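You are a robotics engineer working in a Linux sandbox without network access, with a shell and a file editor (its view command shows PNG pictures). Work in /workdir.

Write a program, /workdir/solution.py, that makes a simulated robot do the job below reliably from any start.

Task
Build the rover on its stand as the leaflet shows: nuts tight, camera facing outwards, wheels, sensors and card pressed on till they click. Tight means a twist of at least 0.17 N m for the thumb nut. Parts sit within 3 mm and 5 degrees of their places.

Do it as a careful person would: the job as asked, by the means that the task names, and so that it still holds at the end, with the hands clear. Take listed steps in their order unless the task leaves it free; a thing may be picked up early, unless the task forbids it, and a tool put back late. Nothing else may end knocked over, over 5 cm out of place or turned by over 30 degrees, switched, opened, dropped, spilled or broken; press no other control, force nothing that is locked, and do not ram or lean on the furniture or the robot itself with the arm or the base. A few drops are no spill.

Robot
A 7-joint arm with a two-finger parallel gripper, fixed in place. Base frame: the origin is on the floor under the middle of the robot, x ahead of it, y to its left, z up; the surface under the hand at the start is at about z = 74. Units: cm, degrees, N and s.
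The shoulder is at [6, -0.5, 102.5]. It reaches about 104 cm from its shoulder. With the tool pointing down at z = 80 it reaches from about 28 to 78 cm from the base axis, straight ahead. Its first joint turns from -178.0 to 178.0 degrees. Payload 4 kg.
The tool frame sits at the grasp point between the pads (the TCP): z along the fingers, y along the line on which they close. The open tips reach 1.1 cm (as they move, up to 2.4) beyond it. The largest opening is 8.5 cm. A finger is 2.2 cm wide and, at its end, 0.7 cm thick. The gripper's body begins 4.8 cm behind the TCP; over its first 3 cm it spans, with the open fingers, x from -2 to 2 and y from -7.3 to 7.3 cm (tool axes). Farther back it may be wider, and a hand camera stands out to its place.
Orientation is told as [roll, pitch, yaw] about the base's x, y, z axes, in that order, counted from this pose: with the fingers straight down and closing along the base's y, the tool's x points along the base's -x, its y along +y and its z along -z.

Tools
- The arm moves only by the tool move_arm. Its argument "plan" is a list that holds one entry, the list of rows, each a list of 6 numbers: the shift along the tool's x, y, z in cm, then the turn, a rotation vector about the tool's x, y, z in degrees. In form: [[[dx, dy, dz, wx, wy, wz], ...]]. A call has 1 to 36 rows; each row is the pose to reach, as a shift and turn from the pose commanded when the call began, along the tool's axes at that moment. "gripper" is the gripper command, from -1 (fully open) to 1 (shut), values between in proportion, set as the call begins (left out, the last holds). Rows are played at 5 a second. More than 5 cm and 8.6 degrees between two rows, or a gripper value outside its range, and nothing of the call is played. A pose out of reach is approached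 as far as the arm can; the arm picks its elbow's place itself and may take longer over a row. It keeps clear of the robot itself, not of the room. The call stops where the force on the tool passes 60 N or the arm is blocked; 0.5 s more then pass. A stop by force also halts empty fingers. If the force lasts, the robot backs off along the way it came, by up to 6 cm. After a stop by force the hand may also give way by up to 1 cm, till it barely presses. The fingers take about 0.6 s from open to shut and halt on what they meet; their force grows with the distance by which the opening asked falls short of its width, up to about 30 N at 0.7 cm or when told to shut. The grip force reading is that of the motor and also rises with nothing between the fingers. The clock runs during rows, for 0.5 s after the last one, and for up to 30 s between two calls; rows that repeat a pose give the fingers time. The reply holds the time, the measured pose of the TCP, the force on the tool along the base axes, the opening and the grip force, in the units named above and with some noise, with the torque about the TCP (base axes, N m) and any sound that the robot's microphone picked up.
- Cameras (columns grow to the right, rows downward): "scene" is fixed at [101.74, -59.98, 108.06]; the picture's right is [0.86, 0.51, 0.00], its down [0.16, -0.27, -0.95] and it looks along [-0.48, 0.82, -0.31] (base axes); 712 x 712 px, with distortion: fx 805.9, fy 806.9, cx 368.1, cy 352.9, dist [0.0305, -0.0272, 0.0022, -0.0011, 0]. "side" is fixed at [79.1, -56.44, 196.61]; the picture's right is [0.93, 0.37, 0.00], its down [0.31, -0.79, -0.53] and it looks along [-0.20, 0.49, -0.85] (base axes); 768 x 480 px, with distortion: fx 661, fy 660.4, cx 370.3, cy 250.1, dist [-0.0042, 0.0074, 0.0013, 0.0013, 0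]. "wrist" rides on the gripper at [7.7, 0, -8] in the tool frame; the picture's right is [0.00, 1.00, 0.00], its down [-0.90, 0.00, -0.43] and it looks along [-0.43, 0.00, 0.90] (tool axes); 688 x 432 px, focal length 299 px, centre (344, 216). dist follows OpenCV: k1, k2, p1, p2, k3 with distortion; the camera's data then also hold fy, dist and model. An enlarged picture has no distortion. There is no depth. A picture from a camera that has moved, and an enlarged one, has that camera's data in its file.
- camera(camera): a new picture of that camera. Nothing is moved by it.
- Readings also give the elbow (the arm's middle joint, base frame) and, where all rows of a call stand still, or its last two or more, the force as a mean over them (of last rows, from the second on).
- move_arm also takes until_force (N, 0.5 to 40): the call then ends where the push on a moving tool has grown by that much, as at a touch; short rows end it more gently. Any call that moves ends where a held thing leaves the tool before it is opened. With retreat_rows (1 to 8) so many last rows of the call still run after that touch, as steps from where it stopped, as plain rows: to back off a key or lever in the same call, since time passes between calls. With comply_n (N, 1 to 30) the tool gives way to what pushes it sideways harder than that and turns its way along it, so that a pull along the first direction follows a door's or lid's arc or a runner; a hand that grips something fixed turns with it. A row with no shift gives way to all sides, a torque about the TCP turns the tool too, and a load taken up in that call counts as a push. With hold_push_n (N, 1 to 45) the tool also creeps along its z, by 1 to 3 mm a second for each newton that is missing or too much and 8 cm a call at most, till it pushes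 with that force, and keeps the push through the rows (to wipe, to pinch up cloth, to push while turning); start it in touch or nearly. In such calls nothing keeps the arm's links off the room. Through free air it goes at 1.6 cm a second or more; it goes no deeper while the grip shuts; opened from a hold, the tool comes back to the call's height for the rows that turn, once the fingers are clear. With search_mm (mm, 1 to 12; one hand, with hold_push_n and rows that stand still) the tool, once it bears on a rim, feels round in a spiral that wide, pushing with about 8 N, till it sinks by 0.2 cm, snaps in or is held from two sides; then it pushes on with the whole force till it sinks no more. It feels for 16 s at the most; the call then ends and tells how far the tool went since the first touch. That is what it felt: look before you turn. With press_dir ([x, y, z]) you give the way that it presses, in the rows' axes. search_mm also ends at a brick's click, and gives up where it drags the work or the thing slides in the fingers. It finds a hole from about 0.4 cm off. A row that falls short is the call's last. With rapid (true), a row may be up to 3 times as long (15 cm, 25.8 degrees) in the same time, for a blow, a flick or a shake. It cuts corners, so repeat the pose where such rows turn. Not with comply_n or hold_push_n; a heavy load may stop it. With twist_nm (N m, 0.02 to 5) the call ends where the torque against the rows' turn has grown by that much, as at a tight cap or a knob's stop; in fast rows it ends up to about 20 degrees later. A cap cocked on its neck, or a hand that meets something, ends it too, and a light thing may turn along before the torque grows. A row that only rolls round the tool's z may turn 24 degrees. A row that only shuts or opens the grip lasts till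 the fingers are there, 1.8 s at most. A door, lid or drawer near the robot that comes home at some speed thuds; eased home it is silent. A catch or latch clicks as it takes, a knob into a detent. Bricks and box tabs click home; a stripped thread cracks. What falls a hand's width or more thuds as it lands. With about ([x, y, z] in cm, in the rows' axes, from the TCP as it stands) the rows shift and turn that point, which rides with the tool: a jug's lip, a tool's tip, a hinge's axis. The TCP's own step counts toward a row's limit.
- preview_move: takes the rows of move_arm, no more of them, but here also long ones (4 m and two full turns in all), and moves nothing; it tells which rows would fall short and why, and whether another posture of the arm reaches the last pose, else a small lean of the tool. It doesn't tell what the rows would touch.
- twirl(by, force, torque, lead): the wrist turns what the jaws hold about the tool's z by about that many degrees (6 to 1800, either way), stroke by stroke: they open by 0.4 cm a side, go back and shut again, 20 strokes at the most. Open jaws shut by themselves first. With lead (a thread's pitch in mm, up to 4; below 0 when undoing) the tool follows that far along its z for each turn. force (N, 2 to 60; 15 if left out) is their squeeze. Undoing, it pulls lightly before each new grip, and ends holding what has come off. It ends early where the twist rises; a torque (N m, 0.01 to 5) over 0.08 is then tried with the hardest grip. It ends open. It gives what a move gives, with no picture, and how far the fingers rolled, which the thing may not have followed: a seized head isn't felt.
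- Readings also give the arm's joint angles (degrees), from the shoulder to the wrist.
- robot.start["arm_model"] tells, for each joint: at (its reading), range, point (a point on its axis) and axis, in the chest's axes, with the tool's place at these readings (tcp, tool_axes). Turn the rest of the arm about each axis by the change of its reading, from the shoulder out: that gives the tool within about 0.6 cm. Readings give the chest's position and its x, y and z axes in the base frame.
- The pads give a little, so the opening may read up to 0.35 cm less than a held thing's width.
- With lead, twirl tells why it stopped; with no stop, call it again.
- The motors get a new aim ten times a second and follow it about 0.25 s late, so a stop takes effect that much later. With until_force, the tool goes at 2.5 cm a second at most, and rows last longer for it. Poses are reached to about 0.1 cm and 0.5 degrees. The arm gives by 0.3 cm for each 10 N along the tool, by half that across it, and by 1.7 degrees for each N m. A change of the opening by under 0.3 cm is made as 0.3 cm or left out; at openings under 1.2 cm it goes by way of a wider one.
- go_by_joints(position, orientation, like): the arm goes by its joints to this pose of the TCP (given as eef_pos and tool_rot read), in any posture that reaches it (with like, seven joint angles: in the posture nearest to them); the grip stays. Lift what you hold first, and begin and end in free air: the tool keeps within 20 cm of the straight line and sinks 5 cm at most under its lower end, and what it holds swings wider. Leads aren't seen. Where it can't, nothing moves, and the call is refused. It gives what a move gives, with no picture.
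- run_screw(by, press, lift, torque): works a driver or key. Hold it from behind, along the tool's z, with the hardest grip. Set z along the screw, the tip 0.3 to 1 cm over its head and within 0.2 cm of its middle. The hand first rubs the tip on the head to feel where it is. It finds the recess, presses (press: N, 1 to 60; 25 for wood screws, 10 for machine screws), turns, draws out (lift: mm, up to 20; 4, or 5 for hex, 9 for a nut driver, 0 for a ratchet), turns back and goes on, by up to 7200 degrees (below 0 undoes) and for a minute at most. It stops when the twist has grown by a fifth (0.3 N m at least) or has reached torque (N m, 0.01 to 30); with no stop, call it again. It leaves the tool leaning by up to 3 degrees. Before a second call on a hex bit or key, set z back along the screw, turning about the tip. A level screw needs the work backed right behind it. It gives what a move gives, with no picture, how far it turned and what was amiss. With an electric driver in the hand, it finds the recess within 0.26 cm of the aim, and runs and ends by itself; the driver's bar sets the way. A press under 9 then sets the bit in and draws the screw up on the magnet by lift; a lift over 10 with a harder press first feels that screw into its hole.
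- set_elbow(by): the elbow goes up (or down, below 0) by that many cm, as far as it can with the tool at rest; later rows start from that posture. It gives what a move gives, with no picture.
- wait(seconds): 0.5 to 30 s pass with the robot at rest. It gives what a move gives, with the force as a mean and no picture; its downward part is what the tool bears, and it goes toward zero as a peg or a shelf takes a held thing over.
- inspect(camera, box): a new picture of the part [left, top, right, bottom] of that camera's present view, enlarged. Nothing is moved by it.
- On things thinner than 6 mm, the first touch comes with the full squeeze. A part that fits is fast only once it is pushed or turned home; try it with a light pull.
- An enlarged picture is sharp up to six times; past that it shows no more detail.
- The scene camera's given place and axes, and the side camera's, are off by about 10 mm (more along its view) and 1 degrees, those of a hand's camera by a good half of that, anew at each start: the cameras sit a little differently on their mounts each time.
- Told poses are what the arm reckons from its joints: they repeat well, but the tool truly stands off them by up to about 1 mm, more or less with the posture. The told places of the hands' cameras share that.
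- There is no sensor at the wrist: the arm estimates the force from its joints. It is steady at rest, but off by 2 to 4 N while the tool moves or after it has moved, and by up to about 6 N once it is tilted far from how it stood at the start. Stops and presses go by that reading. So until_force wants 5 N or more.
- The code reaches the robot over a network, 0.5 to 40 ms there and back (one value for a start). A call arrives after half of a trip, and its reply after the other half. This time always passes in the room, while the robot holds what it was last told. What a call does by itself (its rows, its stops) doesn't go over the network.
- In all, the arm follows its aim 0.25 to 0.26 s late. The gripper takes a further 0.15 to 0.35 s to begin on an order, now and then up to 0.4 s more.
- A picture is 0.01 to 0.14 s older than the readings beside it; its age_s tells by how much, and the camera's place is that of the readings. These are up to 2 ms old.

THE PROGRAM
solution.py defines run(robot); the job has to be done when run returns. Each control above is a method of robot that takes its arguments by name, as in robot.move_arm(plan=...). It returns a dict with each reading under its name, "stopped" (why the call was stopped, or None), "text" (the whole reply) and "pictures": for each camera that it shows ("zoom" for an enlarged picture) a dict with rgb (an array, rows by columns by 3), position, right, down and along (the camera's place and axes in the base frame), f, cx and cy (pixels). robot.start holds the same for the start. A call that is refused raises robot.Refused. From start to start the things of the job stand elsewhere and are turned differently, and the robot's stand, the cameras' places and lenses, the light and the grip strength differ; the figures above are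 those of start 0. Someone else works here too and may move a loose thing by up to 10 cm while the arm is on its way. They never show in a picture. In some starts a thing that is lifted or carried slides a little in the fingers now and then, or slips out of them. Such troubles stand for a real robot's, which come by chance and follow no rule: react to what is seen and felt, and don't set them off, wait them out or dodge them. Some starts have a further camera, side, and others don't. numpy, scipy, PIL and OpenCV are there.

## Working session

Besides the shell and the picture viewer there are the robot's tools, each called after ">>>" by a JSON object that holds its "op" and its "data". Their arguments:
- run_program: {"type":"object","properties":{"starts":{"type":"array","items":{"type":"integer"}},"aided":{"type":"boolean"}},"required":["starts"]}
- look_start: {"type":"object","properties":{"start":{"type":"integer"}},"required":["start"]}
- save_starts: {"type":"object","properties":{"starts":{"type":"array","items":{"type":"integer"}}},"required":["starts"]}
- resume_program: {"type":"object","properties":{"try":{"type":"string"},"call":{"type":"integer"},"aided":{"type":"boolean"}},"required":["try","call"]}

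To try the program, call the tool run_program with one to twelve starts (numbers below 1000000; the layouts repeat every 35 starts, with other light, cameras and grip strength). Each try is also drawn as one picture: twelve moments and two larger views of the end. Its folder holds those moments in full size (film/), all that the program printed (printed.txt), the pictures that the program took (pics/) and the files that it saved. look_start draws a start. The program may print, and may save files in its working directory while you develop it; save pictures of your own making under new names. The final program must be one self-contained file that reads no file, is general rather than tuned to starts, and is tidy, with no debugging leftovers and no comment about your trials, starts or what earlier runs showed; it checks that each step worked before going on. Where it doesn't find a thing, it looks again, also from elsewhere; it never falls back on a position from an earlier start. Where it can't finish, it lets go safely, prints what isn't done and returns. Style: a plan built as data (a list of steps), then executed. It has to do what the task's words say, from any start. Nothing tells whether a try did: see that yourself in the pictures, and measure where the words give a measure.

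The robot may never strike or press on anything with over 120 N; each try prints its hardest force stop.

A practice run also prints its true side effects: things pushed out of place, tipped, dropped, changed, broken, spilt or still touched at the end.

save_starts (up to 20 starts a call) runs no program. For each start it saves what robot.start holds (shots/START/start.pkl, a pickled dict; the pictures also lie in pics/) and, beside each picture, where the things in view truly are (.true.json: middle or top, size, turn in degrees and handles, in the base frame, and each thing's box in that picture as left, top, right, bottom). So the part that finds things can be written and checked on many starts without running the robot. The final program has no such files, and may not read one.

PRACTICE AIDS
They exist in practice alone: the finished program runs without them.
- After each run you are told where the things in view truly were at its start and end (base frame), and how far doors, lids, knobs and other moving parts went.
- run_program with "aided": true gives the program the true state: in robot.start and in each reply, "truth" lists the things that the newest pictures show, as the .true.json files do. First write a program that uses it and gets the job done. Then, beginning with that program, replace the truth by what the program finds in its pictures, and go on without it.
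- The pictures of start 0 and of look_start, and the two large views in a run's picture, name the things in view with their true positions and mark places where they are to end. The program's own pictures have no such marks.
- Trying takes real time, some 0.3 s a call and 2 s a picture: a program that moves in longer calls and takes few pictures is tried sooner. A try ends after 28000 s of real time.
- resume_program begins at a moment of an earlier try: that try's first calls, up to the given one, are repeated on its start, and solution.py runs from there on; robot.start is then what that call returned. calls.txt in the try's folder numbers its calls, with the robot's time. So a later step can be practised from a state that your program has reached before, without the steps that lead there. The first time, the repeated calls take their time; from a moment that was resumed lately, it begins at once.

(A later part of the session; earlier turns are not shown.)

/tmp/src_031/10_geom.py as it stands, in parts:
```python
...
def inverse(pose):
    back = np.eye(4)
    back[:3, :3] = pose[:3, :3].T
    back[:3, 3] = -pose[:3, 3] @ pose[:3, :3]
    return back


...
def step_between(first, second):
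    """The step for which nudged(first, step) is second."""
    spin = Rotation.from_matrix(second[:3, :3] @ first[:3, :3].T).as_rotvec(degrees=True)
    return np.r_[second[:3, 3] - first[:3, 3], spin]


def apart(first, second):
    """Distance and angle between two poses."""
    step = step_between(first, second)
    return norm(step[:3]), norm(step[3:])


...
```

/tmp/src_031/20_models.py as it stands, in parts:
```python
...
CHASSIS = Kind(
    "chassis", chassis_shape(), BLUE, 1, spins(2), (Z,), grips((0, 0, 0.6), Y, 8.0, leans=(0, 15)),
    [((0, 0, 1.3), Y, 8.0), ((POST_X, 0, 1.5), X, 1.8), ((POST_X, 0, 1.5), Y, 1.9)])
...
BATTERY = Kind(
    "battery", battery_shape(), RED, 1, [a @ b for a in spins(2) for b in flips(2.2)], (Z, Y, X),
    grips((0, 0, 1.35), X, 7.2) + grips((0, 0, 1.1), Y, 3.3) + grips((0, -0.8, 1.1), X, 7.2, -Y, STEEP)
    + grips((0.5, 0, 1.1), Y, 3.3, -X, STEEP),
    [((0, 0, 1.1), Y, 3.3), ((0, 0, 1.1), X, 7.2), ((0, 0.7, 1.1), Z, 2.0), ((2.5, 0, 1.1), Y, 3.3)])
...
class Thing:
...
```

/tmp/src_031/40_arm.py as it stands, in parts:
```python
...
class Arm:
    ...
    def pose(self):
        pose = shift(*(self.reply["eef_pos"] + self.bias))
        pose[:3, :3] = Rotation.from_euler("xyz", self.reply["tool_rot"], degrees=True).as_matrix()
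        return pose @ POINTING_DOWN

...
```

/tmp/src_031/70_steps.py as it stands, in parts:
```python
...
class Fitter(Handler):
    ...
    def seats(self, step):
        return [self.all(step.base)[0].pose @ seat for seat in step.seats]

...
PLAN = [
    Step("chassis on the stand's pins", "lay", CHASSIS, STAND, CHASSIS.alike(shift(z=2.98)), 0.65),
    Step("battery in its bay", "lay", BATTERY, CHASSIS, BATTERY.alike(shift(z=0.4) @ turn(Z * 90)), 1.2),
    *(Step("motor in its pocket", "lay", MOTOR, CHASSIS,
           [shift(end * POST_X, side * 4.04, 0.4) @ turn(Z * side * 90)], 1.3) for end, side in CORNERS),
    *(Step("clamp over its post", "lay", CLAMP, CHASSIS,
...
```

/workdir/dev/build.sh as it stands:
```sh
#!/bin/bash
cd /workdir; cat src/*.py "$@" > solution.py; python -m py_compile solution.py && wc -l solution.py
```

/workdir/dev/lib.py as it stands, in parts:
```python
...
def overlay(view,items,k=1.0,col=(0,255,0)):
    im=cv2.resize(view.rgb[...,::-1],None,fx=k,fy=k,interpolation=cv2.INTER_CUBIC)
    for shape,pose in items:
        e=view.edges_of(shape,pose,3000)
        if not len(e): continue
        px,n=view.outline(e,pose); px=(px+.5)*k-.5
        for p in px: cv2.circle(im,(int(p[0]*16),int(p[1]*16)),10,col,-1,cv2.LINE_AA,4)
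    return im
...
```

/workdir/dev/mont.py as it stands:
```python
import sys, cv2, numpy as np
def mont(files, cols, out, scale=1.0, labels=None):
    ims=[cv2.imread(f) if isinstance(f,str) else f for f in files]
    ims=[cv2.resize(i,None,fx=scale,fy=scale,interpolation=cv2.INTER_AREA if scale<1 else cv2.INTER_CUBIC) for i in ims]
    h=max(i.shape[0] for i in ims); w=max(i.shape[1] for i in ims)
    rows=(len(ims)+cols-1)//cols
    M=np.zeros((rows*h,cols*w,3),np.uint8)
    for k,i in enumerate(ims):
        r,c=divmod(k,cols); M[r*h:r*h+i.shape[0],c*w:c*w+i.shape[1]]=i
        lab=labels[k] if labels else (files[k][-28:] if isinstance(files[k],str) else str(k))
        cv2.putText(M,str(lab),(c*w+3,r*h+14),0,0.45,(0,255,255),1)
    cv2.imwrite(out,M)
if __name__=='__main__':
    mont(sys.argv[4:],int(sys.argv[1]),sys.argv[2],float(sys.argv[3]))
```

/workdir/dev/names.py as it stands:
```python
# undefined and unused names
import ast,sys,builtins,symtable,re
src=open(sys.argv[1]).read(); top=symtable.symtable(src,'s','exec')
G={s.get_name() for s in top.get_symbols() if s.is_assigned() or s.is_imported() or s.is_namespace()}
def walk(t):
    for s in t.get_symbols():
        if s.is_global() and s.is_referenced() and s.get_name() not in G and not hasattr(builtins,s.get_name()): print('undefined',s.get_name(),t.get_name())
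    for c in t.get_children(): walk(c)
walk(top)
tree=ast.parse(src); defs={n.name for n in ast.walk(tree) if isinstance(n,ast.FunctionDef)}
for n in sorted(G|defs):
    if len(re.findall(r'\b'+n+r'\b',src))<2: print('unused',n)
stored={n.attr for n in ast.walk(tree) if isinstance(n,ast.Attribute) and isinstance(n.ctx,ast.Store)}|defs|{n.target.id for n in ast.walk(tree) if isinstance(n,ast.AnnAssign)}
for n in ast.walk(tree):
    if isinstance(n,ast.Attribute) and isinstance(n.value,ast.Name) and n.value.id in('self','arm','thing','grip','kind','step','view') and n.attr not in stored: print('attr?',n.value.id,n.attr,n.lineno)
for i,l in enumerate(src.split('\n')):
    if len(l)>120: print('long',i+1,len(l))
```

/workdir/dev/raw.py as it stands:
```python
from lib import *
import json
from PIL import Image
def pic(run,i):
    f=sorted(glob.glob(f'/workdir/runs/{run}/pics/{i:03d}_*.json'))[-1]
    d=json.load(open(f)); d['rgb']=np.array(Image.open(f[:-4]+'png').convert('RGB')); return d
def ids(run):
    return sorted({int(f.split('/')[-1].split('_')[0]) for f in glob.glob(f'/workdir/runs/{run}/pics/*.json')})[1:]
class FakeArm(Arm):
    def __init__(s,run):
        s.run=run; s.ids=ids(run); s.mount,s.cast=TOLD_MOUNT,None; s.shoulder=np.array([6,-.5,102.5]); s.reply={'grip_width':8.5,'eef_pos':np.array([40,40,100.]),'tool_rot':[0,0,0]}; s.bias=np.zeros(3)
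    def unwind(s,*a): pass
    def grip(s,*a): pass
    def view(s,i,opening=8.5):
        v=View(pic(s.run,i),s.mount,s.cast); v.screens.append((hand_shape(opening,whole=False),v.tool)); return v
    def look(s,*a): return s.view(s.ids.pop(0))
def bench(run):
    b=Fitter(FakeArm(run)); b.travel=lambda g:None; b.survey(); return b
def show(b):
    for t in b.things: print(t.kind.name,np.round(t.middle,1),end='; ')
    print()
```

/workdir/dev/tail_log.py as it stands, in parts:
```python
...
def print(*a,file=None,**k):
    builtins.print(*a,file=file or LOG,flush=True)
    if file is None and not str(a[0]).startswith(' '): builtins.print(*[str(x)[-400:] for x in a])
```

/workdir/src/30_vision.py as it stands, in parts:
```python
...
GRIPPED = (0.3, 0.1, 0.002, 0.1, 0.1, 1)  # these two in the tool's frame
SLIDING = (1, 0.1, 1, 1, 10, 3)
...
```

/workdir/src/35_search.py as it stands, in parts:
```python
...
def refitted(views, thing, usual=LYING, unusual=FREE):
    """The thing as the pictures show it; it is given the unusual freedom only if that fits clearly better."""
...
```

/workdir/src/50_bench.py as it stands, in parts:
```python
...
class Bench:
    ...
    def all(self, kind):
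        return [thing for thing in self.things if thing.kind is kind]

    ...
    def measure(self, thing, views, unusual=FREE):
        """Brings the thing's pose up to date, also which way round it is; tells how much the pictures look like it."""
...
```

View /tmp/a.png

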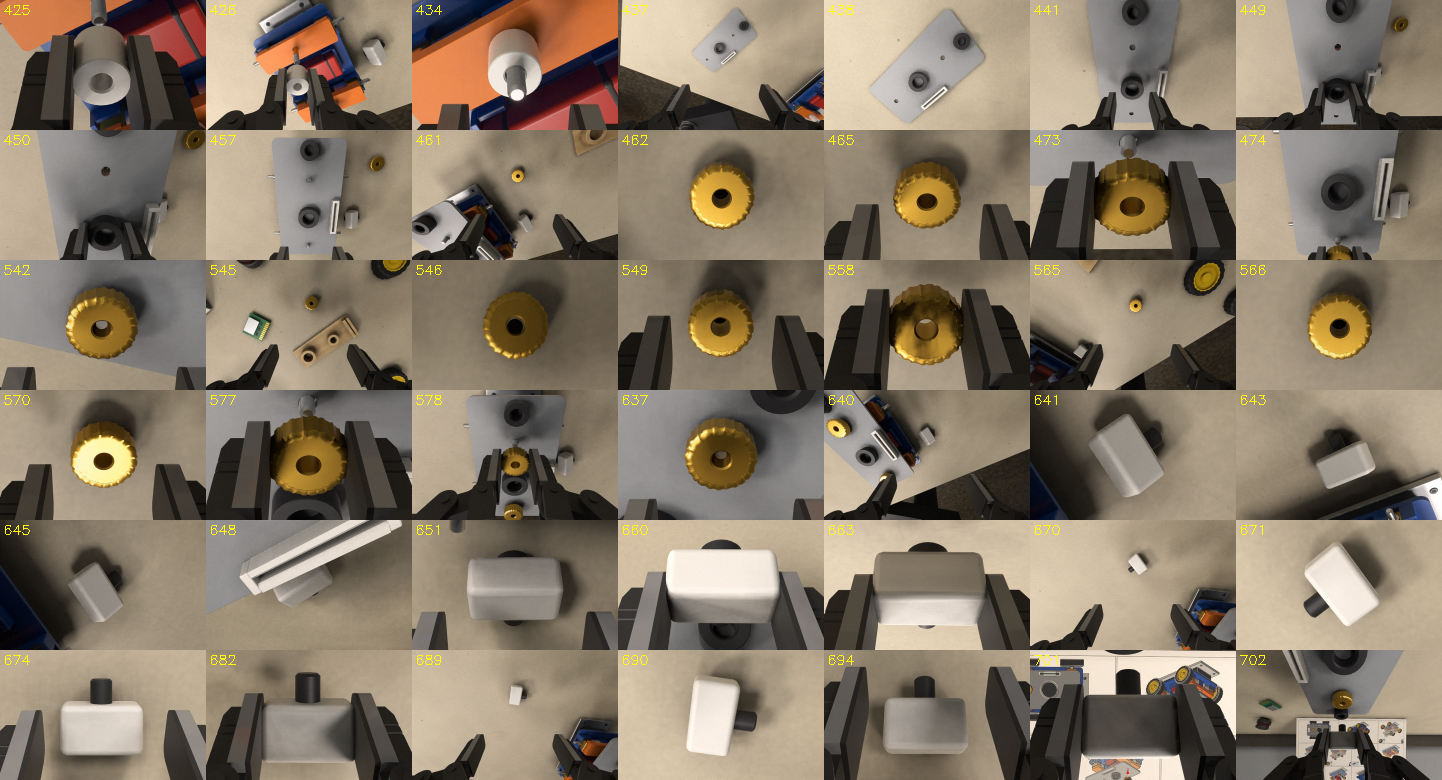

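```bash
cd /workdir && bash dev/build.sh && awk 'length>120' solution.py; cp solution.py /tmp/all.py; python dev/names.py /tmp/all.py; (OMP_NUM_THREADS=1 timeout 400 python dev/mock.py 029_start147 5 0.01 2>&1 | tail -3 | cut -c1-400); rm -rf /tmp/src_032 && cp -r src /tmp/src_032 && cp solution.py /tmp/solution_032.py
```

```text
1975 solution.py
unused run
put_ False 0.1; put_ False 0.2; drop wheel [0. 0. 1.]
wheel on its shaft: the arm did not arrive: left
end 849.6000000000402 503 47.525701187
```

>>> {"op": "run_program", "data": {"starts": [182,20017,21444,22903,23558,24170,25791,26322,27985,28606,29239,30864]}}

```text
start 182: the program ran to its end; ended at 1580 s after 905 calls; force stops 0; side effects: none; picture: runs/032_start182/film.png
truly, at the start (base frame, cm): rover chassis middle [30.5, 55.9, 77.2], turned -68.0 degrees; gear motor middle [52.9, 36.3, 75.1], turned -63.0 degrees; gear motor middle [49.9, 19.2, 75.1], turned -27.0 degrees; gear motor middle [48.8, 27.6, 75.1], turned -42.0 degrees; gear motor middle [59.7, 27.0, 75.1], turned -30.0 degrees; battery pack middle [39.2, 70.0, 75.1], turned 96.0 degrees; motor clamp middle [63.7, 48.1, 74.6], turned 10.0 degrees; deck spacer middle [64.5, 36.1, 74.9], turned -171.0 degrees; motor clamp middle [39.1, 44.6, 74.6], turned -136.0 degrees; deck spacer middle [68.5, 9.3, 74.9], turned -20.0 degrees; rover deck middle [16.2, 76.5, 74.8], turned 84.0 degrees; rover wheel middle [67.4, 23.6, 74.9], turned -123.0 degrees; rover wheel middle [60.1, 7.1, 74.9], turned 125.0 degrees; rover wheel middle [77.4, 36.3, 74.9], turned 81.0 degrees; rover wheel middle [76.9, 0.7, 74.9], turned 133.0 degrees; thumb nut middle [36.0, 32.1, 74.6], turned -177.0 degrees
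truly, at the end (base frame, cm): rover chassis middle [46.6, 43.7, 80.2], turned -45.0 degrees; gear motor middle [47.6, 50.0, 78.5], turned -136.0 degrees; gear motor middle [40.2, 42.7, 78.5], turned 45.0 degrees; gear motor middle [45.5, 37.4, 78.5], turned -90.0 degrees; gear motor middle [52.9, 44.7, 78.5], turned -130.0 degrees; battery pack middle [46.6, 43.7, 78.5], turned -46.0 degrees; motor clamp middle [50.2, 47.3, 79.8], turned 134.0 degrees; deck spacer middle [42.9, 40.0, 81.3], turned -143.0 degrees; motor clamp middle [42.9, 40.0, 79.8], turned -45.0 degrees; deck spacer middle [50.2, 47.4, 81.2], turned 26.0 degrees; rover deck middle [45.5, 42.7, 83.0], turned 135.0 degrees; rover wheel middle [38.4, 44.6, 78.5], turned 45.0 degrees; rover wheel middle [54.7, 42.8, 78.5], turned 45.0 degrees; rover wheel middle [47.4, 35.5, 78.5], turned 45.0 degrees; rover wheel middle [45.7, 51.9, 78.5], turned -135.0 degrees; thumb nut middle [50.2, 47.4, 83.2], turned 119.0 degrees
battery in its bay: the battery does not go home
motor in its pocket: the arm did not arrive: stopped in row 5: the held thing left the tool; the commanded pose is now the measured one
The rover is built.

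start 20017: the program ran to its end; ended at 1222 s after 666 calls; force stops 0; side effects: none; picture: runs/032_start20017/film.png
truly, at the start (base frame, cm): rover chassis middle [18.5, 38.0, 77.2], turned -52.0 degrees; gear motor middle [30.1, 19.9, 75.1], turned -76.0 degrees; gear motor middle [43.5, 4.0, 75.1], turned -57.0 degrees; gear motor middle [43.7, 18.1, 75.1], turned -48.0 degrees; gear motor middle [44.1, 24.7, 75.1], turned -65.0 degrees; battery pack middle [4.3, 49.1, 75.1], turned 157.0 degrees; motor clamp middle [33.9, 47.1, 74.6], turned -32.0 degrees; deck spacer middle [52.2, 35.6, 74.9], turned -147.0 degrees; motor clamp middle [28.7, 65.4, 74.6], turned -5.0 degrees; deck spacer middle [54.3, 1.5, 74.9], turned 5.0 degrees; rover deck middle [10.6, 59.6, 74.8], turned -145.0 degrees; rover wheel middle [76.5, -3.7, 74.9], turned -169.0 degrees; rover wheel middle [57.8, 31.8, 74.9], turned 124.0 degrees; rover wheel middle [72.7, 28.0, 74.9], turned 116.0 degrees; rover wheel middle [37.8, 13.3, 74.9], turned -105.0 degrees; thumb nut middle [61.3, -2.3, 74.6], turned -88.0 degrees
truly, at the end (base frame, cm): rover chassis middle [35.9, 33.1, 80.2], turned -45.0 degrees; gear motor middle [36.9, 39.4, 78.5], turned -140.0 degrees; gear motor middle [42.2, 34.0, 78.5], turned -132.0 degrees; gear motor middle [29.6, 32.1, 78.5], turned -174.0 degrees; gear motor middle [34.8, 26.7, 78.5], turned -168.0 degrees; battery pack middle [35.9, 33.0, 78.5], turned 135.0 degrees; motor clamp middle [32.2, 29.4, 79.8], turned 134.0 degrees; deck spacer middle [32.2, 29.4, 81.3], turned -161.0 degrees; motor clamp middle [39.6, 36.7, 79.8], turned 135.0 degrees; deck spacer middle [39.6, 36.7, 81.2], turned 45.0 degrees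; rover deck middle [34.9, 32.1, 83.0], turned 135.0 degrees; rover wheel middle [35.0, 41.3, 78.5], turned 45.0 degrees; rover wheel middle [27.7, 34.0, 78.5], turned -135.0 degrees; rover wheel middle [44.1, 32.1, 78.5], turned 45.0 degrees; rover wheel middle [36.7, 24.8, 78.5], turned 45.0 degrees; thumb nut middle [32.2, 29.4, 83.2], turned -78.0 degrees
The rover is built.

start 21444: the program ran to its end; ended at 1342 s after 739 calls; force stops 0; side effects: none; picture: runs/032_start21444/film.png
truly, at the start (base frame, cm): rover chassis middle [26.8, 43.9, 77.2], turned -50.0 degrees; gear motor middle [44.5, 19.8, 75.1], turned -43.0 degrees; gear motor middle [54.9, 9.8, 75.1], turned -75.0 degrees; gear motor middle [59.8, 25.5, 75.1], turned -70.0 degrees; gear motor middle [54.0, 19.2, 75.1], turned -28.0 degrees; battery pack middle [7.3, 57.5, 75.1], turned 107.0 degrees; motor clamp middle [42.3, 58.8, 74.6], turned 33.0 degrees; deck spacer middle [28.7, 30.5, 74.9], turned 30.0 degrees; motor clamp middle [52.4, 54.9, 74.6], turned -8.0 degrees; deck spacer middle [57.1, 43.7, 74.9], turned 79.0 degrees; rover deck middle [24.6, 67.7, 74.8], turned 143.0 degrees; rover wheel middle [65.4, 18.0, 74.9], turned -35.0 degrees; rover wheel middle [69.2, 4.6, 74.9], turned -90.0 degrees; rover wheel middle [44.1, 31.7, 74.9], turned -91.0 degrees; rover wheel middle [81.3, 10.2, 74.9], turned 38.0 degrees; thumb nut middle [47.9, 13.7, 74.6], turned -163.0 degrees
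truly, at the end (base frame, cm): rover chassis middle [43.0, 40.1, 80.2], turned -45.0 degrees; gear motor middle [41.9, 33.8, 78.5], turned -167.0 degrees; gear motor middle [44.0, 46.5, 78.5], turned -141.0 degrees; gear motor middle [49.3, 41.1, 78.5], turned -134.0 degrees; gear motor middle [36.7, 39.1, 78.5], turned -172.0 degrees; battery pack middle [43.0, 40.1, 78.5], turned 135.0 degrees; motor clamp middle [39.3, 36.5, 79.8], turned 136.0 degrees; deck spacer middle [39.3, 36.5, 81.3], turned -33.0 degrees; motor clamp middle [46.7, 43.8, 79.8], turned 135.0 degrees; deck spacer middle [46.6, 43.8, 81.2], turned 90.0 degrees; rover deck middle [42.0, 39.2, 83.0], turned 135.0 degrees; rover wheel middle [34.8, 41.0, 78.5], turned 45.0 degrees; rover wheel middle [51.2, 39.2, 78.5], turned -135.0 degrees; rover wheel middle [43.8, 31.9, 78.5], turned -135.0 degrees; rover wheel middle [42.1, 48.4, 78.5], turned -135.0 degrees; thumb nut middle [39.3, 36.5, 83.2], turned -158.0 degrees
motor in its pocket: the arm did not arrive: stopped in row 1: the held thing left the tool; the commanded pose is now the measured one
The rover is built.

start 22903: the program ran to its end; ended at 1478 s after 836 calls; force stops 0; side effects: none; picture: runs/032_start22903/film.png
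truly, at the start (base frame, cm): rover chassis middle [31.4, 32.0, 77.2], turned 41.0 degrees; gear motor middle [43.6, 9.5, 75.1], turned -25.0 degrees; gear motor middle [51.1, -2.8, 75.1], turned -66.0 degrees; gear motor middle [53.2, 17.3, 75.1], turned -54.0 degrees; gear motor middle [54.6, 2.7, 75.1], turned -44.0 degrees; battery pack middle [10.2, 36.2, 75.1], turned 124.0 degrees; motor clamp middle [43.1, 53.1, 74.6], turned -89.0 degrees; deck spacer middle [46.1, 31.0, 74.9], turned -93.0 degrees; motor clamp middle [57.4, 35.9, 74.6], turned 120.0 degrees; deck spacer middle [34.0, 16.0, 74.9], turned 73.0 degrees; rover deck middle [21.6, 48.9, 74.8], turned -64.0 degrees; rover wheel middle [66.9, -9.1, 74.9], turned 15.0 degrees; rover wheel middle [63.3, -18.0, 74.9], turned -124.0 degrees; rover wheel middle [83.7, -15.7, 74.9], turned 113.0 degrees; rover wheel middle [89.7, -1.4, 74.9], turned -160.0 degrees; thumb nut middle [60.4, 18.7, 74.6], turned -33.0 degrees
truly, at the end (base frame, cm): rover chassis middle [46.5, 22.5, 80.2], turned -45.0 degrees; gear motor middle [52.9, 23.6, 78.5], turned -127.0 degrees; gear motor middle [40.2, 21.4, 78.5], turned -135.0 degrees; gear motor middle [47.5, 28.8, 78.5], turned -136.0 degrees; gear motor middle [45.6, 16.1, 78.5], turned -93.0 degrees; battery pack middle [46.5, 22.5, 78.5], turned 135.0 degrees; motor clamp middle [50.2, 26.2, 79.8], turned 136.0 degrees; deck spacer middle [42.9, 18.8, 81.3], turned -33.0 degrees; motor clamp middle [42.9, 18.8, 79.8], turned -44.0 degrees; deck spacer middle [50.2, 26.2, 81.3], turned 73.0 degrees; rover deck middle [47.5, 23.5, 83.0], turned -44.0 degrees; rover wheel middle [47.5, 14.3, 78.5], turned 45.0 degrees; rover wheel middle [38.3,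 23.3, 78.5], turned 45.0 degrees; rover wheel middle [45.6, 30.7, 78.5], turned -134.0 degrees; rover wheel middle [54.8, 21.7, 78.5], turned -135.0 degrees; thumb nut middle [42.9, 18.8, 83.2], turned 174.0 degrees
motor in its pocket: the arm did not arrive: stopped in row 1: the held thing left the tool; the commanded pose is now the measured one
motor in its pocket: the arm did not arrive: stopped in row 4: the held thing left the tool; the commanded pose is now the measured one
thumb nut tight on its post: the arm did not arrive: stopped in row 2: the held thing left the tool; the commanded pose is now the measured one
card in its slot: the arm did not arrive: stopped in row 10: the held thing left the tool; the commanded pose is now the measured one
The rover is built.

start 23558: the program ran to its end; ended at 1280 s after 736 calls; force stops 0; side effects: none; picture: runs/032_start23558/film.png
truly, at the start (base frame, cm): rover chassis middle [43.6, 39.2, 77.2], turned 16.0 degrees; gear motor middle [61.8, 18.6, 75.1], turned -26.0 degrees; gear motor middle [56.7, 3.2, 75.1], turned -34.0 degrees; gear motor middle [69.6, 21.4, 75.1], turned -29.0 degrees; gear motor middle [63.9, 6.4, 75.1], turned -53.0 degrees; battery pack middle [25.9, 65.0, 75.1], turned -142.0 degrees; motor clamp middle [54.1, 54.0, 74.6], turned 163.0 degrees; deck spacer middle [83.0, 6.6, 74.9], turned 60.0 degrees; motor clamp middle [67.7, 30.3, 74.6], turned -137.0 degrees; deck spacer middle [83.9, -12.4, 74.9], turned 132.0 degrees; rover deck middle [36.6, 59.8, 74.8], turned -39.0 degrees; rover wheel middle [78.7, -0.6, 74.9], turned 172.0 degrees; rover wheel middle [73.4, 11.2, 74.9], turned -126.0 degrees; rover wheel middle [90.3, 5.7, 74.9],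 turned 129.0 degrees; rover wheel middle [82.4, 29.3, 74.9], turned -130.0 degrees; thumb nut middle [53.2, 13.1, 74.6], turned -172.0 degrees
truly, at the end (base frame, cm): rover chassis middle [53.6, 29.6, 80.2], turned -45.0 degrees; gear motor middle [52.6, 23.3, 78.5], turned -177.0 degrees; gear motor middle [60.0, 30.5, 78.5], turned -129.0 degrees; gear motor middle [47.3, 28.6, 78.5], turned 158.0 degrees; gear motor middle [54.7, 35.9, 78.5], turned -138.0 degrees; battery pack middle [53.7, 29.6, 78.5], turned 135.0 degrees; motor clamp middle [49.9, 25.9, 79.8], turned 135.0 degrees; deck spacer middle [50.0, 25.9, 81.3], turned -39.0 degrees; motor clamp middle [57.3, 33.2, 79.8], turned 135.0 degrees; deck spacer middle [57.3, 33.2, 81.3], turned -107.0 degrees; rover deck middle [54.6, 30.5, 83.0], turned -45.0 degrees; rover wheel middle [61.8, 28.6, 78.5], turned -136.0 degrees; rover wheel middle [45.4, 30.5, 78.5], turned 45.0 degrees; rover wheel middle [52.8, 37.8, 78.5], turned -135.0 degrees; rover wheel middle [54.4, 21.4, 78.5], turned -135.0 degrees; thumb nut middle [57.3, 33.2, 83.2], turned 131.0 degrees
making room round the stand: the arm did not arrive: stopped in row 4: the held thing left the tool; the commanded pose is now the measured one
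motor in its pocket: the motor is not where it was
motor in its pocket: the arm did not arrive: stopped in row 4: the held thing left the tool; the commanded pose is now the measured one
The rover is built.

start 24170: the program ran to its end; ended at 1354 s after 726 calls; force stops 0; side effects: none; picture: runs/032_start24170/film.png
truly, at the start (base frame, cm): rover chassis middle [33.7, 36.4, 77.2], turned -44.0 degrees; gear motor middle [49.8, 18.7, 75.1], turned -62.0 degrees; gear motor middle [48.3, 2.9, 75.1], turned -65.0 degrees; gear motor middle [38.8, 13.0, 75.1], turned -21.0 degrees; gear motor middle [59.6, 17.4, 75.1], turned -54.0 degrees; battery pack middle [19.4, 29.9, 75.1], turned -76.0 degrees; motor clamp middle [12.6, 35.9, 74.6], turned 58.0 degrees; deck spacer middle [31.4, 23.6, 74.9], turned 138.0 degrees; motor clamp middle [36.8, 61.8, 74.6], turned -133.0 degrees; deck spacer middle [78.7, 16.6, 74.9], turned 129.0 degrees; rover deck middle [18.3, 56.0, 74.8], turned -81.0 degrees; rover wheel middle [57.6, -4.3, 74.9], turned -63.0 degrees; rover wheel middle [69.5, -17.1, 74.9], turned -88.0 degrees; rover wheel middle [63.8, 23.7, 74.9], turned 171.0 degrees; rover wheel middle [68.5, -5.3, 74.9], turned -50.0 degrees; thumb nut middle [46.8, 39.6, 74.6], turned 62.0 degrees
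truly, at the end (base frame, cm): rover chassis middle [43.0, 26.0, 80.2], turned -45.0 degrees; gear motor middle [49.4, 27.0, 78.5], turned 84.0 degrees; gear motor middle [36.7, 25.0, 78.5], turned 49.0 degrees; gear motor middle [44.1, 32.3, 78.5], turned 91.0 degrees; gear motor middle [42.0, 19.7, 78.5], turned 41.0 degrees; battery pack middle [43.1, 26.0, 78.5], turned -45.0 degrees; motor clamp middle [39.3, 22.4, 79.8], turned -45.0 degrees; deck spacer middle [46.7, 29.6, 81.3], turned 169.0 degrees; motor clamp middle [46.7, 29.7, 79.8], turned 134.0 degrees; deck spacer middle [39.4, 22.3, 81.2], turned -174.0 degrees; rover deck middle [44.1, 27.0, 83.0], turned -45.0 degrees; rover wheel middle [34.8, 26.9, 78.5], turned 45.0 degrees; rover wheel middle [42.2, 34.2, 78.5], turned 45.0 degrees; rover wheel middle [43.9, 17.8, 78.5], turned 45.0 degrees; rover wheel middle [51.2, 25.1, 78.5], turned -136.0 degrees; thumb nut middle [39.3, 22.3, 83.2], turned -142.0 degrees
The rover is built.

start 25791: the program ran to its end; ended at 1269 s after 687 calls; force stops 0; side effects: none; picture: runs/032_start25791/film.png
truly, at the start (base frame, cm): rover chassis middle [40.6, 42.5, 77.2], turned 111.0 degrees; gear motor middle [52.7, 13.0, 75.1], turned -40.0 degrees; gear motor middle [59.1, 2.6, 75.1], turned -18.0 degrees; gear motor middle [56.5, 17.8, 75.1], turned -49.0 degrees; gear motor middle [72.4, 13.0, 75.1], turned -59.0 degrees; battery pack middle [45.1, 69.2, 75.1], turned 174.0 degrees; motor clamp middle [19.8, 41.8, 74.6], turned -179.0 degrees; deck spacer middle [41.2, 24.7, 74.9], turned -49.0 degrees; motor clamp middle [67.4, 42.9, 74.6], turned -40.0 degrees; deck spacer middle [69.0, 30.4, 74.9], turned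 -43.0 degrees; rover deck middle [24.7, 61.8, 74.8], turned -77.0 degrees; rover wheel middle [42.8, 16.8, 74.9], turned -30.0 degrees; rover wheel middle [78.4, -8.5, 74.9], turned -21.0 degrees; rover wheel middle [89.8, 1.8, 74.9], turned -47.0 degrees; rover wheel middle [87.2, 22.1, 74.9], turned 145.0 degrees; thumb nut middle [75.7, 4.2, 74.6], turned 52.0 degrees
truly, at the end (base frame, cm): rover chassis middle [50.1, 33.1, 80.2], turned 135.0 degrees; gear motor middle [43.8, 32.1, 78.5], turned 53.0 degrees; gear motor middle [56.4, 34.1, 78.5], turned 79.0 degrees; gear motor middle [49.0, 26.8, 78.5], turned 43.0 degrees; gear motor middle [51.2, 39.4, 78.5], turned 84.0 degrees; battery pack middle [50.1, 33.1, 78.5], turned 134.0 degrees; motor clamp middle [53.8, 36.8, 79.8], turned 135.0 degrees; deck spacer middle [53.8, 36.8, 81.3], turned -47.0 degrees; motor clamp middle [46.4, 29.5, 79.8], turned 134.0 degrees; deck spacer middle [46.4, 29.5, 81.2], turned 32.0 degrees; rover deck middle [51.1, 34.0, 83.0], turned -45.0 degrees; rover wheel middle [50.9, 24.9, 78.5], turned 45.0 degrees; rover wheel middle [58.3, 32.2, 78.5], turned -136.0 degrees; rover wheel middle [49.3, 41.3, 78.5], turned 45.0 degrees; rover wheel middle [41.9, 34.0, 78.5], turned -135.0 degrees; thumb nut middle [46.4, 29.4, 83.2], turned 3.0 degrees
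The rover is built.

start 26322: the program ran to its end; ended at 1220 s after 696 calls; force stops 0; side effects: none; picture: runs/032_start26322/film.png
truly, at the start (base frame, cm): rover chassis middle [38.2, 35.9, 77.2], turned -107.0 degrees; gear motor middle [54.4, 7.0, 75.1], turned -67.0 degrees; gear motor middle [63.1, 0.5, 75.1], turned -66.0 degrees; gear motor middle [62.4, 19.6, 75.1], turned -41.0 degrees; gear motor middle [62.1, 9.4, 75.1], turned -45.0 degrees; battery pack middle [21.0, 60.9, 75.1], turned -15.0 degrees; motor clamp middle [52.0, 51.7, 74.6], turned 151.0 degrees; deck spacer middle [73.1, 21.5, 74.9], turned 97.0 degrees; motor clamp middle [58.0, 40.7, 74.6], turned 6.0 degrees; deck spacer middle [78.8, 4.3, 74.9], turned -13.0 degrees; rover deck middle [32.6, 56.4, 74.8], turned -37.0 degrees; rover wheel middle [47.5, 13.4, 74.9], turned -106.0 degrees; rover wheel middle [78.1, -9.7, 74.9], turned -113.0 degrees; rover wheel middle [87.6, 0.8, 74.9], turned -157.0 degrees; rover wheel middle [86.3, 22.7, 74.9], turned -47.0 degrees; thumb nut middle [67.0, 24.8, 74.6], turned 96.0 degrees
truly, at the end (base frame, cm): rover chassis middle [53.6, 29.6, 80.2], turned -45.0 degrees; gear motor middle [59.9, 30.6, 78.5], turned 81.0 degrees; gear motor middle [52.6, 23.2, 78.5], turned 43.0 degrees; gear motor middle [54.6, 35.9, 78.5], turned 89.0 degrees; gear motor middle [47.3, 28.6, 78.5], turned 52.0 degrees; battery pack middle [53.5, 29.6, 78.5], turned -45.0 degrees; motor clamp middle [57.3, 33.2, 79.8], turned 135.0 degrees; deck spacer middle [57.2, 33.2, 81.3], turned 82.0 degrees; motor clamp middle [49.9, 25.9, 79.8], turned -45.0 degrees; deck spacer middle [49.9, 25.9, 81.2], turned -16.0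 degrees; rover deck middle [54.6, 30.5, 83.0], turned -45.0 degrees; rover wheel middle [52.7, 37.8, 78.5], turned -135.0 degrees; rover wheel middle [54.5, 21.3, 78.5], turned -135.0 degrees; rover wheel middle [45.4, 30.5, 78.5], turned 45.0 degrees; rover wheel middle [61.8, 28.7, 78.5], turned -139.0 degrees; thumb nut middle [49.9, 25.9, 83.2], turned -87.0 degrees
The rover is built.

start 27985: the program ran to its end; ended at 1315 s after 716 calls; force stops 0; side effects: none; picture: runs/032_start27985/film.png
truly, at the start (base frame, cm): rover chassis middle [33.7, 36.4, 77.2], turned -44.0 degrees; gear motor middle [49.8, 18.7, 75.1], turned -62.0 degrees; gear motor middle [48.3, 2.9, 75.1], turned -65.0 degrees; gear motor middle [38.8, 13.0, 75.1], turned -21.0 degrees; gear motor middle [59.6, 17.4, 75.1], turned -54.0 degrees; battery pack middle [19.4, 29.9, 75.1], turned -76.0 degrees; motor clamp middle [12.6, 35.9, 74.6], turned 58.0 degrees; deck spacer middle [31.4, 23.6, 74.9], turned 138.0 degrees; motor clamp middle [36.8, 61.8, 74.6], turned -133.0 degrees; deck spacer middle [78.7, 16.6, 74.9], turned 129.0 degrees; rover deck middle [18.3, 56.0, 74.8], turned -81.0 degrees; rover wheel middle [57.6, -4.3, 74.9], turned -63.0 degrees; rover wheel middle [69.5, -17.1, 74.9], turned -88.0 degrees; rover wheel middle [63.8, 23.7, 74.9], turned 171.0 degrees; rover wheel middle [68.5, -5.3, 74.9], turned -50.0 degrees; thumb nut middle [46.8, 39.6, 74.6], turned 62.0 degrees
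truly, at the end (base frame, cm): rover chassis middle [43.0, 26.0, 80.2], turned -45.0 degrees; gear motor middle [49.3, 27.1, 78.5], turned -130.0 degrees; gear motor middle [36.7, 25.0, 78.5], turned -98.0 degrees; gear motor middle [44.0, 32.3, 78.5], turned -136.0 degrees; gear motor middle [42.1, 19.7, 78.5], turned -89.0 degrees; battery pack middle [43.0, 26.0, 78.5], turned -45.0 degrees; motor clamp middle [39.4, 22.3, 79.8], turned -45.0 degrees; deck spacer middle [39.4, 22.3, 81.3], turned 106.0 degrees; motor clamp middle [46.7, 29.7, 79.8], turned -45.0 degrees; deck spacer middle [46.7, 29.7, 81.2], turned 113.0 degrees; rover deck middle [44.0, 27.0, 82.9], turned -44.0 degrees; rover wheel middle [34.8, 26.9, 78.5], turned 45.0 degrees; rover wheel middle [42.1, 34.2, 78.5], turned 46.0 degrees; rover wheel middle [44.0, 17.8, 78.5], turned 45.0 degrees; rover wheel middle [51.2, 25.2, 78.5], turned -135.0 degrees; thumb nut middle [39.4, 22.3, 83.2], turned 30.0 degrees
making room round the stand: the spacer is not where it was
The rover is built.

start 28606: the program ran to its end; ended at 1254 s after 709 calls; force stops 0; side effects: none; picture: runs/032_start28606/film.png
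truly, at the start (base frame, cm): rover chassis middle [29.3, 36.5, 77.2], turned -40.0 degrees; gear motor middle [61.5, 11.3, 75.1], turned -40.0 degrees; gear motor middle [51.0, 4.9, 75.1], turned -9.0 degrees; gear motor middle [52.2, 12.1, 75.1], turned -45.0 degrees; gear motor middle [59.5, 5.3, 75.1], turned -51.0 degrees; battery pack middle [10.3, 44.8, 75.1], turned -44.0 degrees; motor clamp middle [45.6, 49.0, 74.6], turned 91.0 degrees; deck spacer middle [78.1, 3.6, 74.9], turned 4.0 degrees; motor clamp middle [35.7, 24.9, 74.6], turned -85.0 degrees; deck spacer middle [61.7, 25.7, 74.9], turned 17.0 degrees; rover deck middle [30.8, 63.4, 74.8], turned 80.0 degrees; rover wheel middle [73.9, -3.1, 74.9], turned -162.0 degrees; rover wheel middle [71.1, -13.4, 74.9], turned 72.0 degrees; rover wheel middle [58.0, 36.2, 74.9], turned 130.0 degrees; rover wheel middle [53.0, 21.6, 74.9], turned 53.0 degrees; thumb nut middle [69.7, 31.5, 74.6], turned -16.0 degrees
truly, at the end (base frame, cm): rover chassis middle [46.5, 29.5, 80.2], turned -45.0 degrees; gear motor middle [52.8, 30.5, 78.5], turned -22.0 degrees; gear motor middle [40.2, 28.5, 78.5], turned 47.0 degrees; gear motor middle [45.5, 23.2, 78.5], turned 40.0 degrees; gear motor middle [47.6, 35.9, 78.5], turned 4.0 degrees; battery pack middle [46.5, 29.5, 78.5], turned -45.0 degrees; motor clamp middle [42.9, 25.9, 79.8], turned -45.0 degrees; deck spacer middle [50.2, 33.2, 81.3], turned 5.0 degrees; motor clamp middle [50.2, 33.2, 79.8], turned -45.0 degrees; deck spacer middle [42.9, 25.9, 81.3], turned 15.0 degrees; rover deck middle [45.5, 28.5, 82.9], turned 135.0 degrees; rover wheel middle [38.3, 30.4, 78.5], turned 45.0 degrees; rover wheel middle [45.6, 37.7, 78.5], turned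 -134.0 degrees; rover wheel middle [47.4, 21.3, 78.5], turned 45.0 degrees; rover wheel middle [54.7, 28.6, 78.5], turned 45.0 degrees; thumb nut middle [50.2, 33.2, 83.2], turned 122.0 degrees
clamp over its post: the clamp is not where it was
The rover is built.

start 29239: the program ran to its end; ended at 1346 s after 736 calls; force stops 0; side effects: none; picture: runs/032_start29239/film.png
truly, at the start (base frame, cm): rover chassis middle [32.5, 45.8, 77.2], turned -116.0 degrees; gear motor middle [44.4, 12.2, 75.1], turned -39.0 degrees; gear motor middle [49.8, 7.1, 75.1], turned -57.0 degrees; gear motor middle [53.0, 20.8, 75.1], turned -22.0 degrees; gear motor middle [50.8, 14.3, 75.1], turned -31.0 degrees; battery pack middle [16.4, 40.5, 75.1], turned 139.0 degrees; motor clamp middle [37.3, 65.0, 74.6], turned 27.0 degrees; deck spacer middle [60.3, 26.8, 74.9], turned -74.0 degrees; motor clamp middle [51.4, 48.6, 74.6], turned 177.0 degrees; deck spacer middle [66.5, -6.3, 74.9], turned -147.0 degrees; rover deck middle [20.3, 68.8, 74.8], turned -82.0 degrees; rover wheel middle [61.8, 36.5, 74.9], turned -68.0 degrees; rover wheel middle [78.4, 6.1, 74.9], turned -102.0 degrees; rover wheel middle [61.1, 4.6, 74.9], turned -170.0 degrees; rover wheel middle [75.1, -5.8, 74.9], turned 153.0 degrees; thumb nut middle [37.2, 18.1, 74.6], turned -100.0 degrees
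truly, at the end (base frame, cm): rover chassis middle [43.0, 33.1, 80.2], turned -46.0 degrees; gear motor middle [44.1, 39.4, 78.5], turned 90.0 degrees; gear motor middle [41.9, 26.8, 78.5], turned 42.0 degrees; gear motor middle [49.3, 34.0, 78.5], turned 80.0 degrees; gear motor middle [36.7, 32.2, 78.5], turned 52.0 degrees; battery pack middle [43.0, 33.1, 78.5], turned 134.0 degrees; motor clamp middle [39.3, 29.5, 79.8], turned -46.0 degrees; deck spacer middle [46.7, 36.7, 81.3], turned -66.0 degrees; motor clamp middle [46.7, 36.7, 79.8], turned 134.0 degrees; deck spacer middle [39.3, 29.5, 81.2], turned -101.0 degrees; rover deck middle [44.0, 34.0, 83.0], turned -46.0 degrees; rover wheel middle [42.2, 41.3, 78.5], turned 44.0 degrees; rover wheel middle [34.8, 34.1, 78.5], turned 44.0 degrees; rover wheel middle [51.2, 32.1, 78.5], turned -136.0 degrees; rover wheel middle [43.8, 24.9, 78.5], turned 44.0 degrees; thumb nut middle [39.3, 29.5, 83.2], turned 94.0 degrees
camera in its socket, facing outwards: the camera is not where it was
camera in its socket, facing outwards: the arm did not arrive: stopped in row 15: the held thing left the tool; the commanded pose is now the measured one
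The rover is built.

start 30864: the program ran to its end; ended at 1202 s after 666 calls; force stops 0; side effects: none; picture: runs/032_start30864/film.png
truly, at the start (base frame, cm): rover chassis middle [30.9, 41.1, 77.2], turned -136.0 degrees; gear motor middle [41.5, 21.2, 75.1], turned -51.0 degrees; gear motor middle [53.0, 27.8, 75.1], turned -36.0 degrees; gear motor middle [53.4, 20.4, 75.1], turned -57.0 degrees; gear motor middle [48.9, 15.9, 75.1], turned -56.0 degrees; battery pack middle [9.7, 62.0, 75.1], turned 48.0 degrees; motor clamp middle [45.2, 65.7, 74.6], turned 178.0 degrees; deck spacer middle [84.5, 20.9, 74.9], turned -24.0 degrees; motor clamp middle [11.8, 46.9, 74.6], turned 151.0 degrees; deck spacer middle [71.6, 47.4, 74.9], turned -170.0 degrees; rover deck middle [23.3, 58.7, 74.8], turned -35.0 degrees; rover wheel middle [63.3, 25.9, 74.9], turned -21.0 degrees; rover wheel middle [62.1, 3.9, 74.9], turned -53.0 degrees; rover wheel middle [75.8, -8.5, 74.9], turned -26.0 degrees; rover wheel middle [85.7, 3.6, 74.9], turned -85.0 degrees; thumb nut middle [43.0, 48.2, 74.6], turned 30.0 degrees
truly, at the end (base frame, cm): rover chassis middle [46.6, 36.6, 80.2], turned 135.0 degrees; gear motor middle [45.5, 30.3, 78.5], turned 45.0 degrees; gear motor middle [40.2, 35.6, 78.5], turned 56.0 degrees; gear motor middle [47.6, 42.9, 78.5], turned 83.0 degrees; gear motor middle [52.9, 37.6, 78.5], turned 79.0 degrees; battery pack middle [46.5, 36.6, 78.5], turned -45.0 degrees; motor clamp middle [42.9, 33.0, 79.8], turned -45.0 degrees; deck spacer middle [50.3, 40.2, 81.3], turned 53.0 degrees; motor clamp middle [50.3, 40.3, 79.8], turned 135.0 degrees; deck spacer middle [42.9, 32.9, 81.2], turned -143.0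 degrees; rover deck middle [47.6, 37.6, 83.0], turned -45.0 degrees; rover wheel middle [47.4, 28.4, 78.5], turned -135.0 degrees; rover wheel middle [38.3, 37.5, 78.5], turned 45.0 degrees; rover wheel middle [45.7, 44.8, 78.5], turned 45.0 degrees; rover wheel middle [54.8, 35.7, 78.5], turned -135.0 degrees; thumb nut middle [42.9, 32.9, 83.2], turned -128.0 degrees
deck over the posts: the fingers did not get hold of the deck
The rover is built.
```

```bash
cd /workdir && cat > dev/ends.py <<'E'
import sys,glob; sys.path.insert(0,'dev')
from mont import mont
import cv2
R=sorted(glob.glob(f'runs/{sys.argv[1]}_start*'))
ims=[cv2.imread(sorted(glob.glob(f'{r}/pics/*wrist.png'),key=lambda f:int(f.split('/')[-1].split('_')[0]))[-1])[0:290,190:500] for r in R]
mont(ims,6,'/tmp/b.png',.8,[r.split('start')[-1] for r in R])
E
python dev/ends.py 032; python - <<'E'
import json,glob,numpy as np,sys
sys.path.insert(0,'dev')
from mont import mont
fs=sorted(glob.glob('runs/032_start182/pics/*.png'))
sel=fs[38:66]
mont(sel,7,'/tmp/a.png',.3,[f.split('/')[-1][:3] for f in sel])
E
```

```text
(no output)
```

View /tmp/b.png

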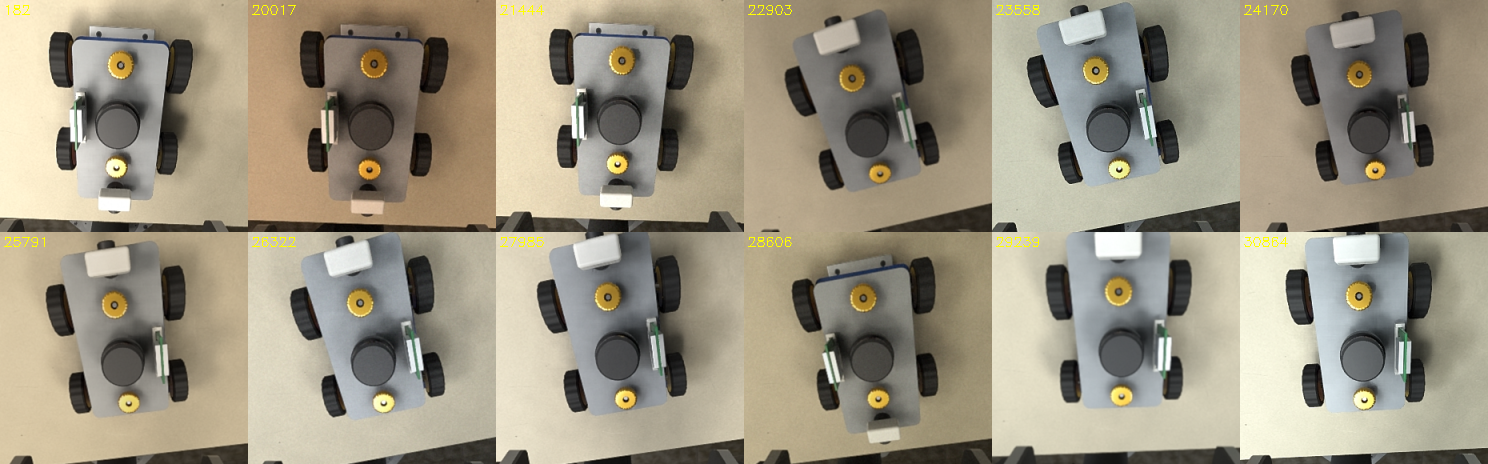

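View /tmp/a.png

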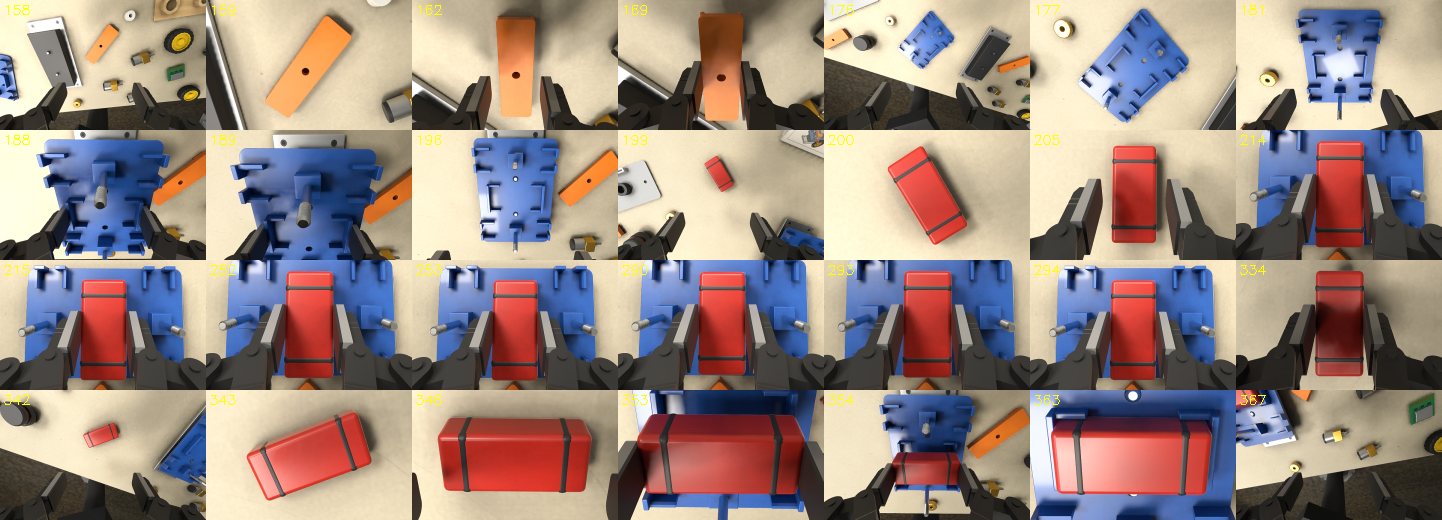

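```bash
cd /workdir && grep -n "BATTERY\|def battery" -A7 src/20_models.py | head -50; cat > /tmp/r8.py <<'E'
import sys; sys.path.insert(0,'/workdir/dev')
from raw import *
b=bench('032_start182')
t=b.all(BATTERY)[0]; vs=[b.arm.view(200),b.arm.view(205,3.8)]
print(b.measure(t,vs[:1]),t.middle); print(b.measure(t,vs),t.middle, b.level)
print('in tool at pregrasp',(inverse(vs[1].tool)@t.pose))
g=min((s@g.tool for g in BATTERY.grips for s in BATTERY.symmetries),key=lambda T:apart(t.pose@T,vs[1].tool)[1]); ih=inverse(g); print(ih)
ch=b.all(CHASSIS)[0]; ch.pose=b.seats(PLAN[0])[0]; print(b.measure(ch,[b.arm.view(196)]),step_between(b.seats(PLAN[0])[0],ch.pose))
ims=[overlay(vs[1],[(t.shape,t.pose)])]
for i in (214,252,290,293,334):
    v=b.arm.view(i,2.9); T=v.tool; v.tool,v.screens=np.eye(4),[(v.screens[0][0],np.eye(4))]
    p,s=refitted([v],Thing(BATTERY,ih),GRIPPED,SLIDING); print(i,s,step_between(inverse(g),p),'rel chassis',(inverse(ch.pose)@T@p)[:3,3],(inverse(ch.pose)@T)[:3,3]); ih=p
    ims.append(overlay(v,[(BATTERY.shape,p)]))
mont(ims[:4],2,'/tmp/a.png')
E
python /tmp/r8.py
```

```text
76:def battery_shape():
77-    shape = Shape(0.15).prism(oblong(3.555, 1.62, corner=0.2), 0.15, 2.1, RED, weights=SHADED_FOOT)
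78-    for end in BOTH:
79-        shape.prism(oblong(0.13, 1.625, end * 2.41), 0.01, 2.2, STEEL)
80-    return shape
81-
82-
83-def motor_shape():
--
277:BATTERY = Kind(
278-    "battery", battery_shape(), RED, 1, [a @ b for a in spins(2) for b in flips(2.2)], (Z, Y, X),
279-    grips((0, 0, 1.35), X, 7.2) + grips((0, 0, 1.1), Y, 3.3) + grips((0, -0.8, 1.1), X, 7.2, -Y, STEEP)
280-    + grips((0.5, 0, 1.1), Y, 3.3, -X, STEEP),
281-    [((0, 0, 1.1), Y, 3.3), ((0, 0, 1.1), X, 7.2), ((0, 0.7, 1.1), Z, 2.0), ((2.5, 0, 1.1), Y, 3.3)])
282-MOTOR = Kind(
283-    "motor", motor_shape(), YELLOW, 4, [shift(z=1.1) @ turn(X * 90 * k) @ shift(z=-1.1) for k in range(4)], (Z, X),
284-    grips((-0.3, 0, 1.15), Y, 2.2) + grips((-0.9, 0, 1.6), Y, 2.2, -X),
--
319:KINDS = [STAND, CHASSIS, DECK, CLAMP, BATTERY, WHEEL, REST, CARD, MOTOR, LIDAR, NUT, CAMERA, SPACER]
320-
321-
322-@dataclass(eq=False)
323-class Thing:
324-    kind: Kind
325-    pose: np.ndarray
326-    fitted: bool = False
0.7769967983743464 [39.123 69.857 75.171]
0.7793717803315621 [39.133 69.852 75.171] 74.07653664864716
in tool at pregrasp [[ 0.867 -0.002  0.498 -2.532]
 [-0.002 -1.    -0.002 -0.06 ]
 [ 0.499  0.001 -0.867  5.639]
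 [ 0.     0.     0.     1.   ]]
[[ 0.866 -0.     0.5   -1.301]
 [-0.    -1.     0.     0.   ]
 [ 0.5   -0.    -0.866  3.487]
 [ 0.     0.     0.     1.   ]]
0.6223799262637035 [ 0.011  0.029  0.    -0.001  0.001 -0.222]
214 0.7260093473996617 [ 0.024  0.024  0.    -0.001  0.011 -0.063] rel chassis [0.044 0.049 3.132] [ 0.02  -0.576  6.793]
252 0.7843896632457465 [ 0.01   0.018  0.    -0.002  0.005  0.113] rel chassis [ 0.003 -0.025  3.016] [-0.011 -0.674  6.677]
290 0.8080231315942139 [-0.177  0.02   0.385 -0.083  0.978 -0.239] rel chassis [-0.03   0.06   2.561] [-0.024 -0.577  6.657]
293 0.7932565581291527 [-0.179  0.022  0.385 -0.083  0.975 -0.165] rel chassis [-0.001  0.047  3.037] [ 0.02  -0.557  7.138]
334 0.7858178668118201 [-0.015  0.03   0.37  -0.109  5.235 -0.066] rel chassis [-6.285 20.901 -0.915] [-6.836 21.424  3.089]
```

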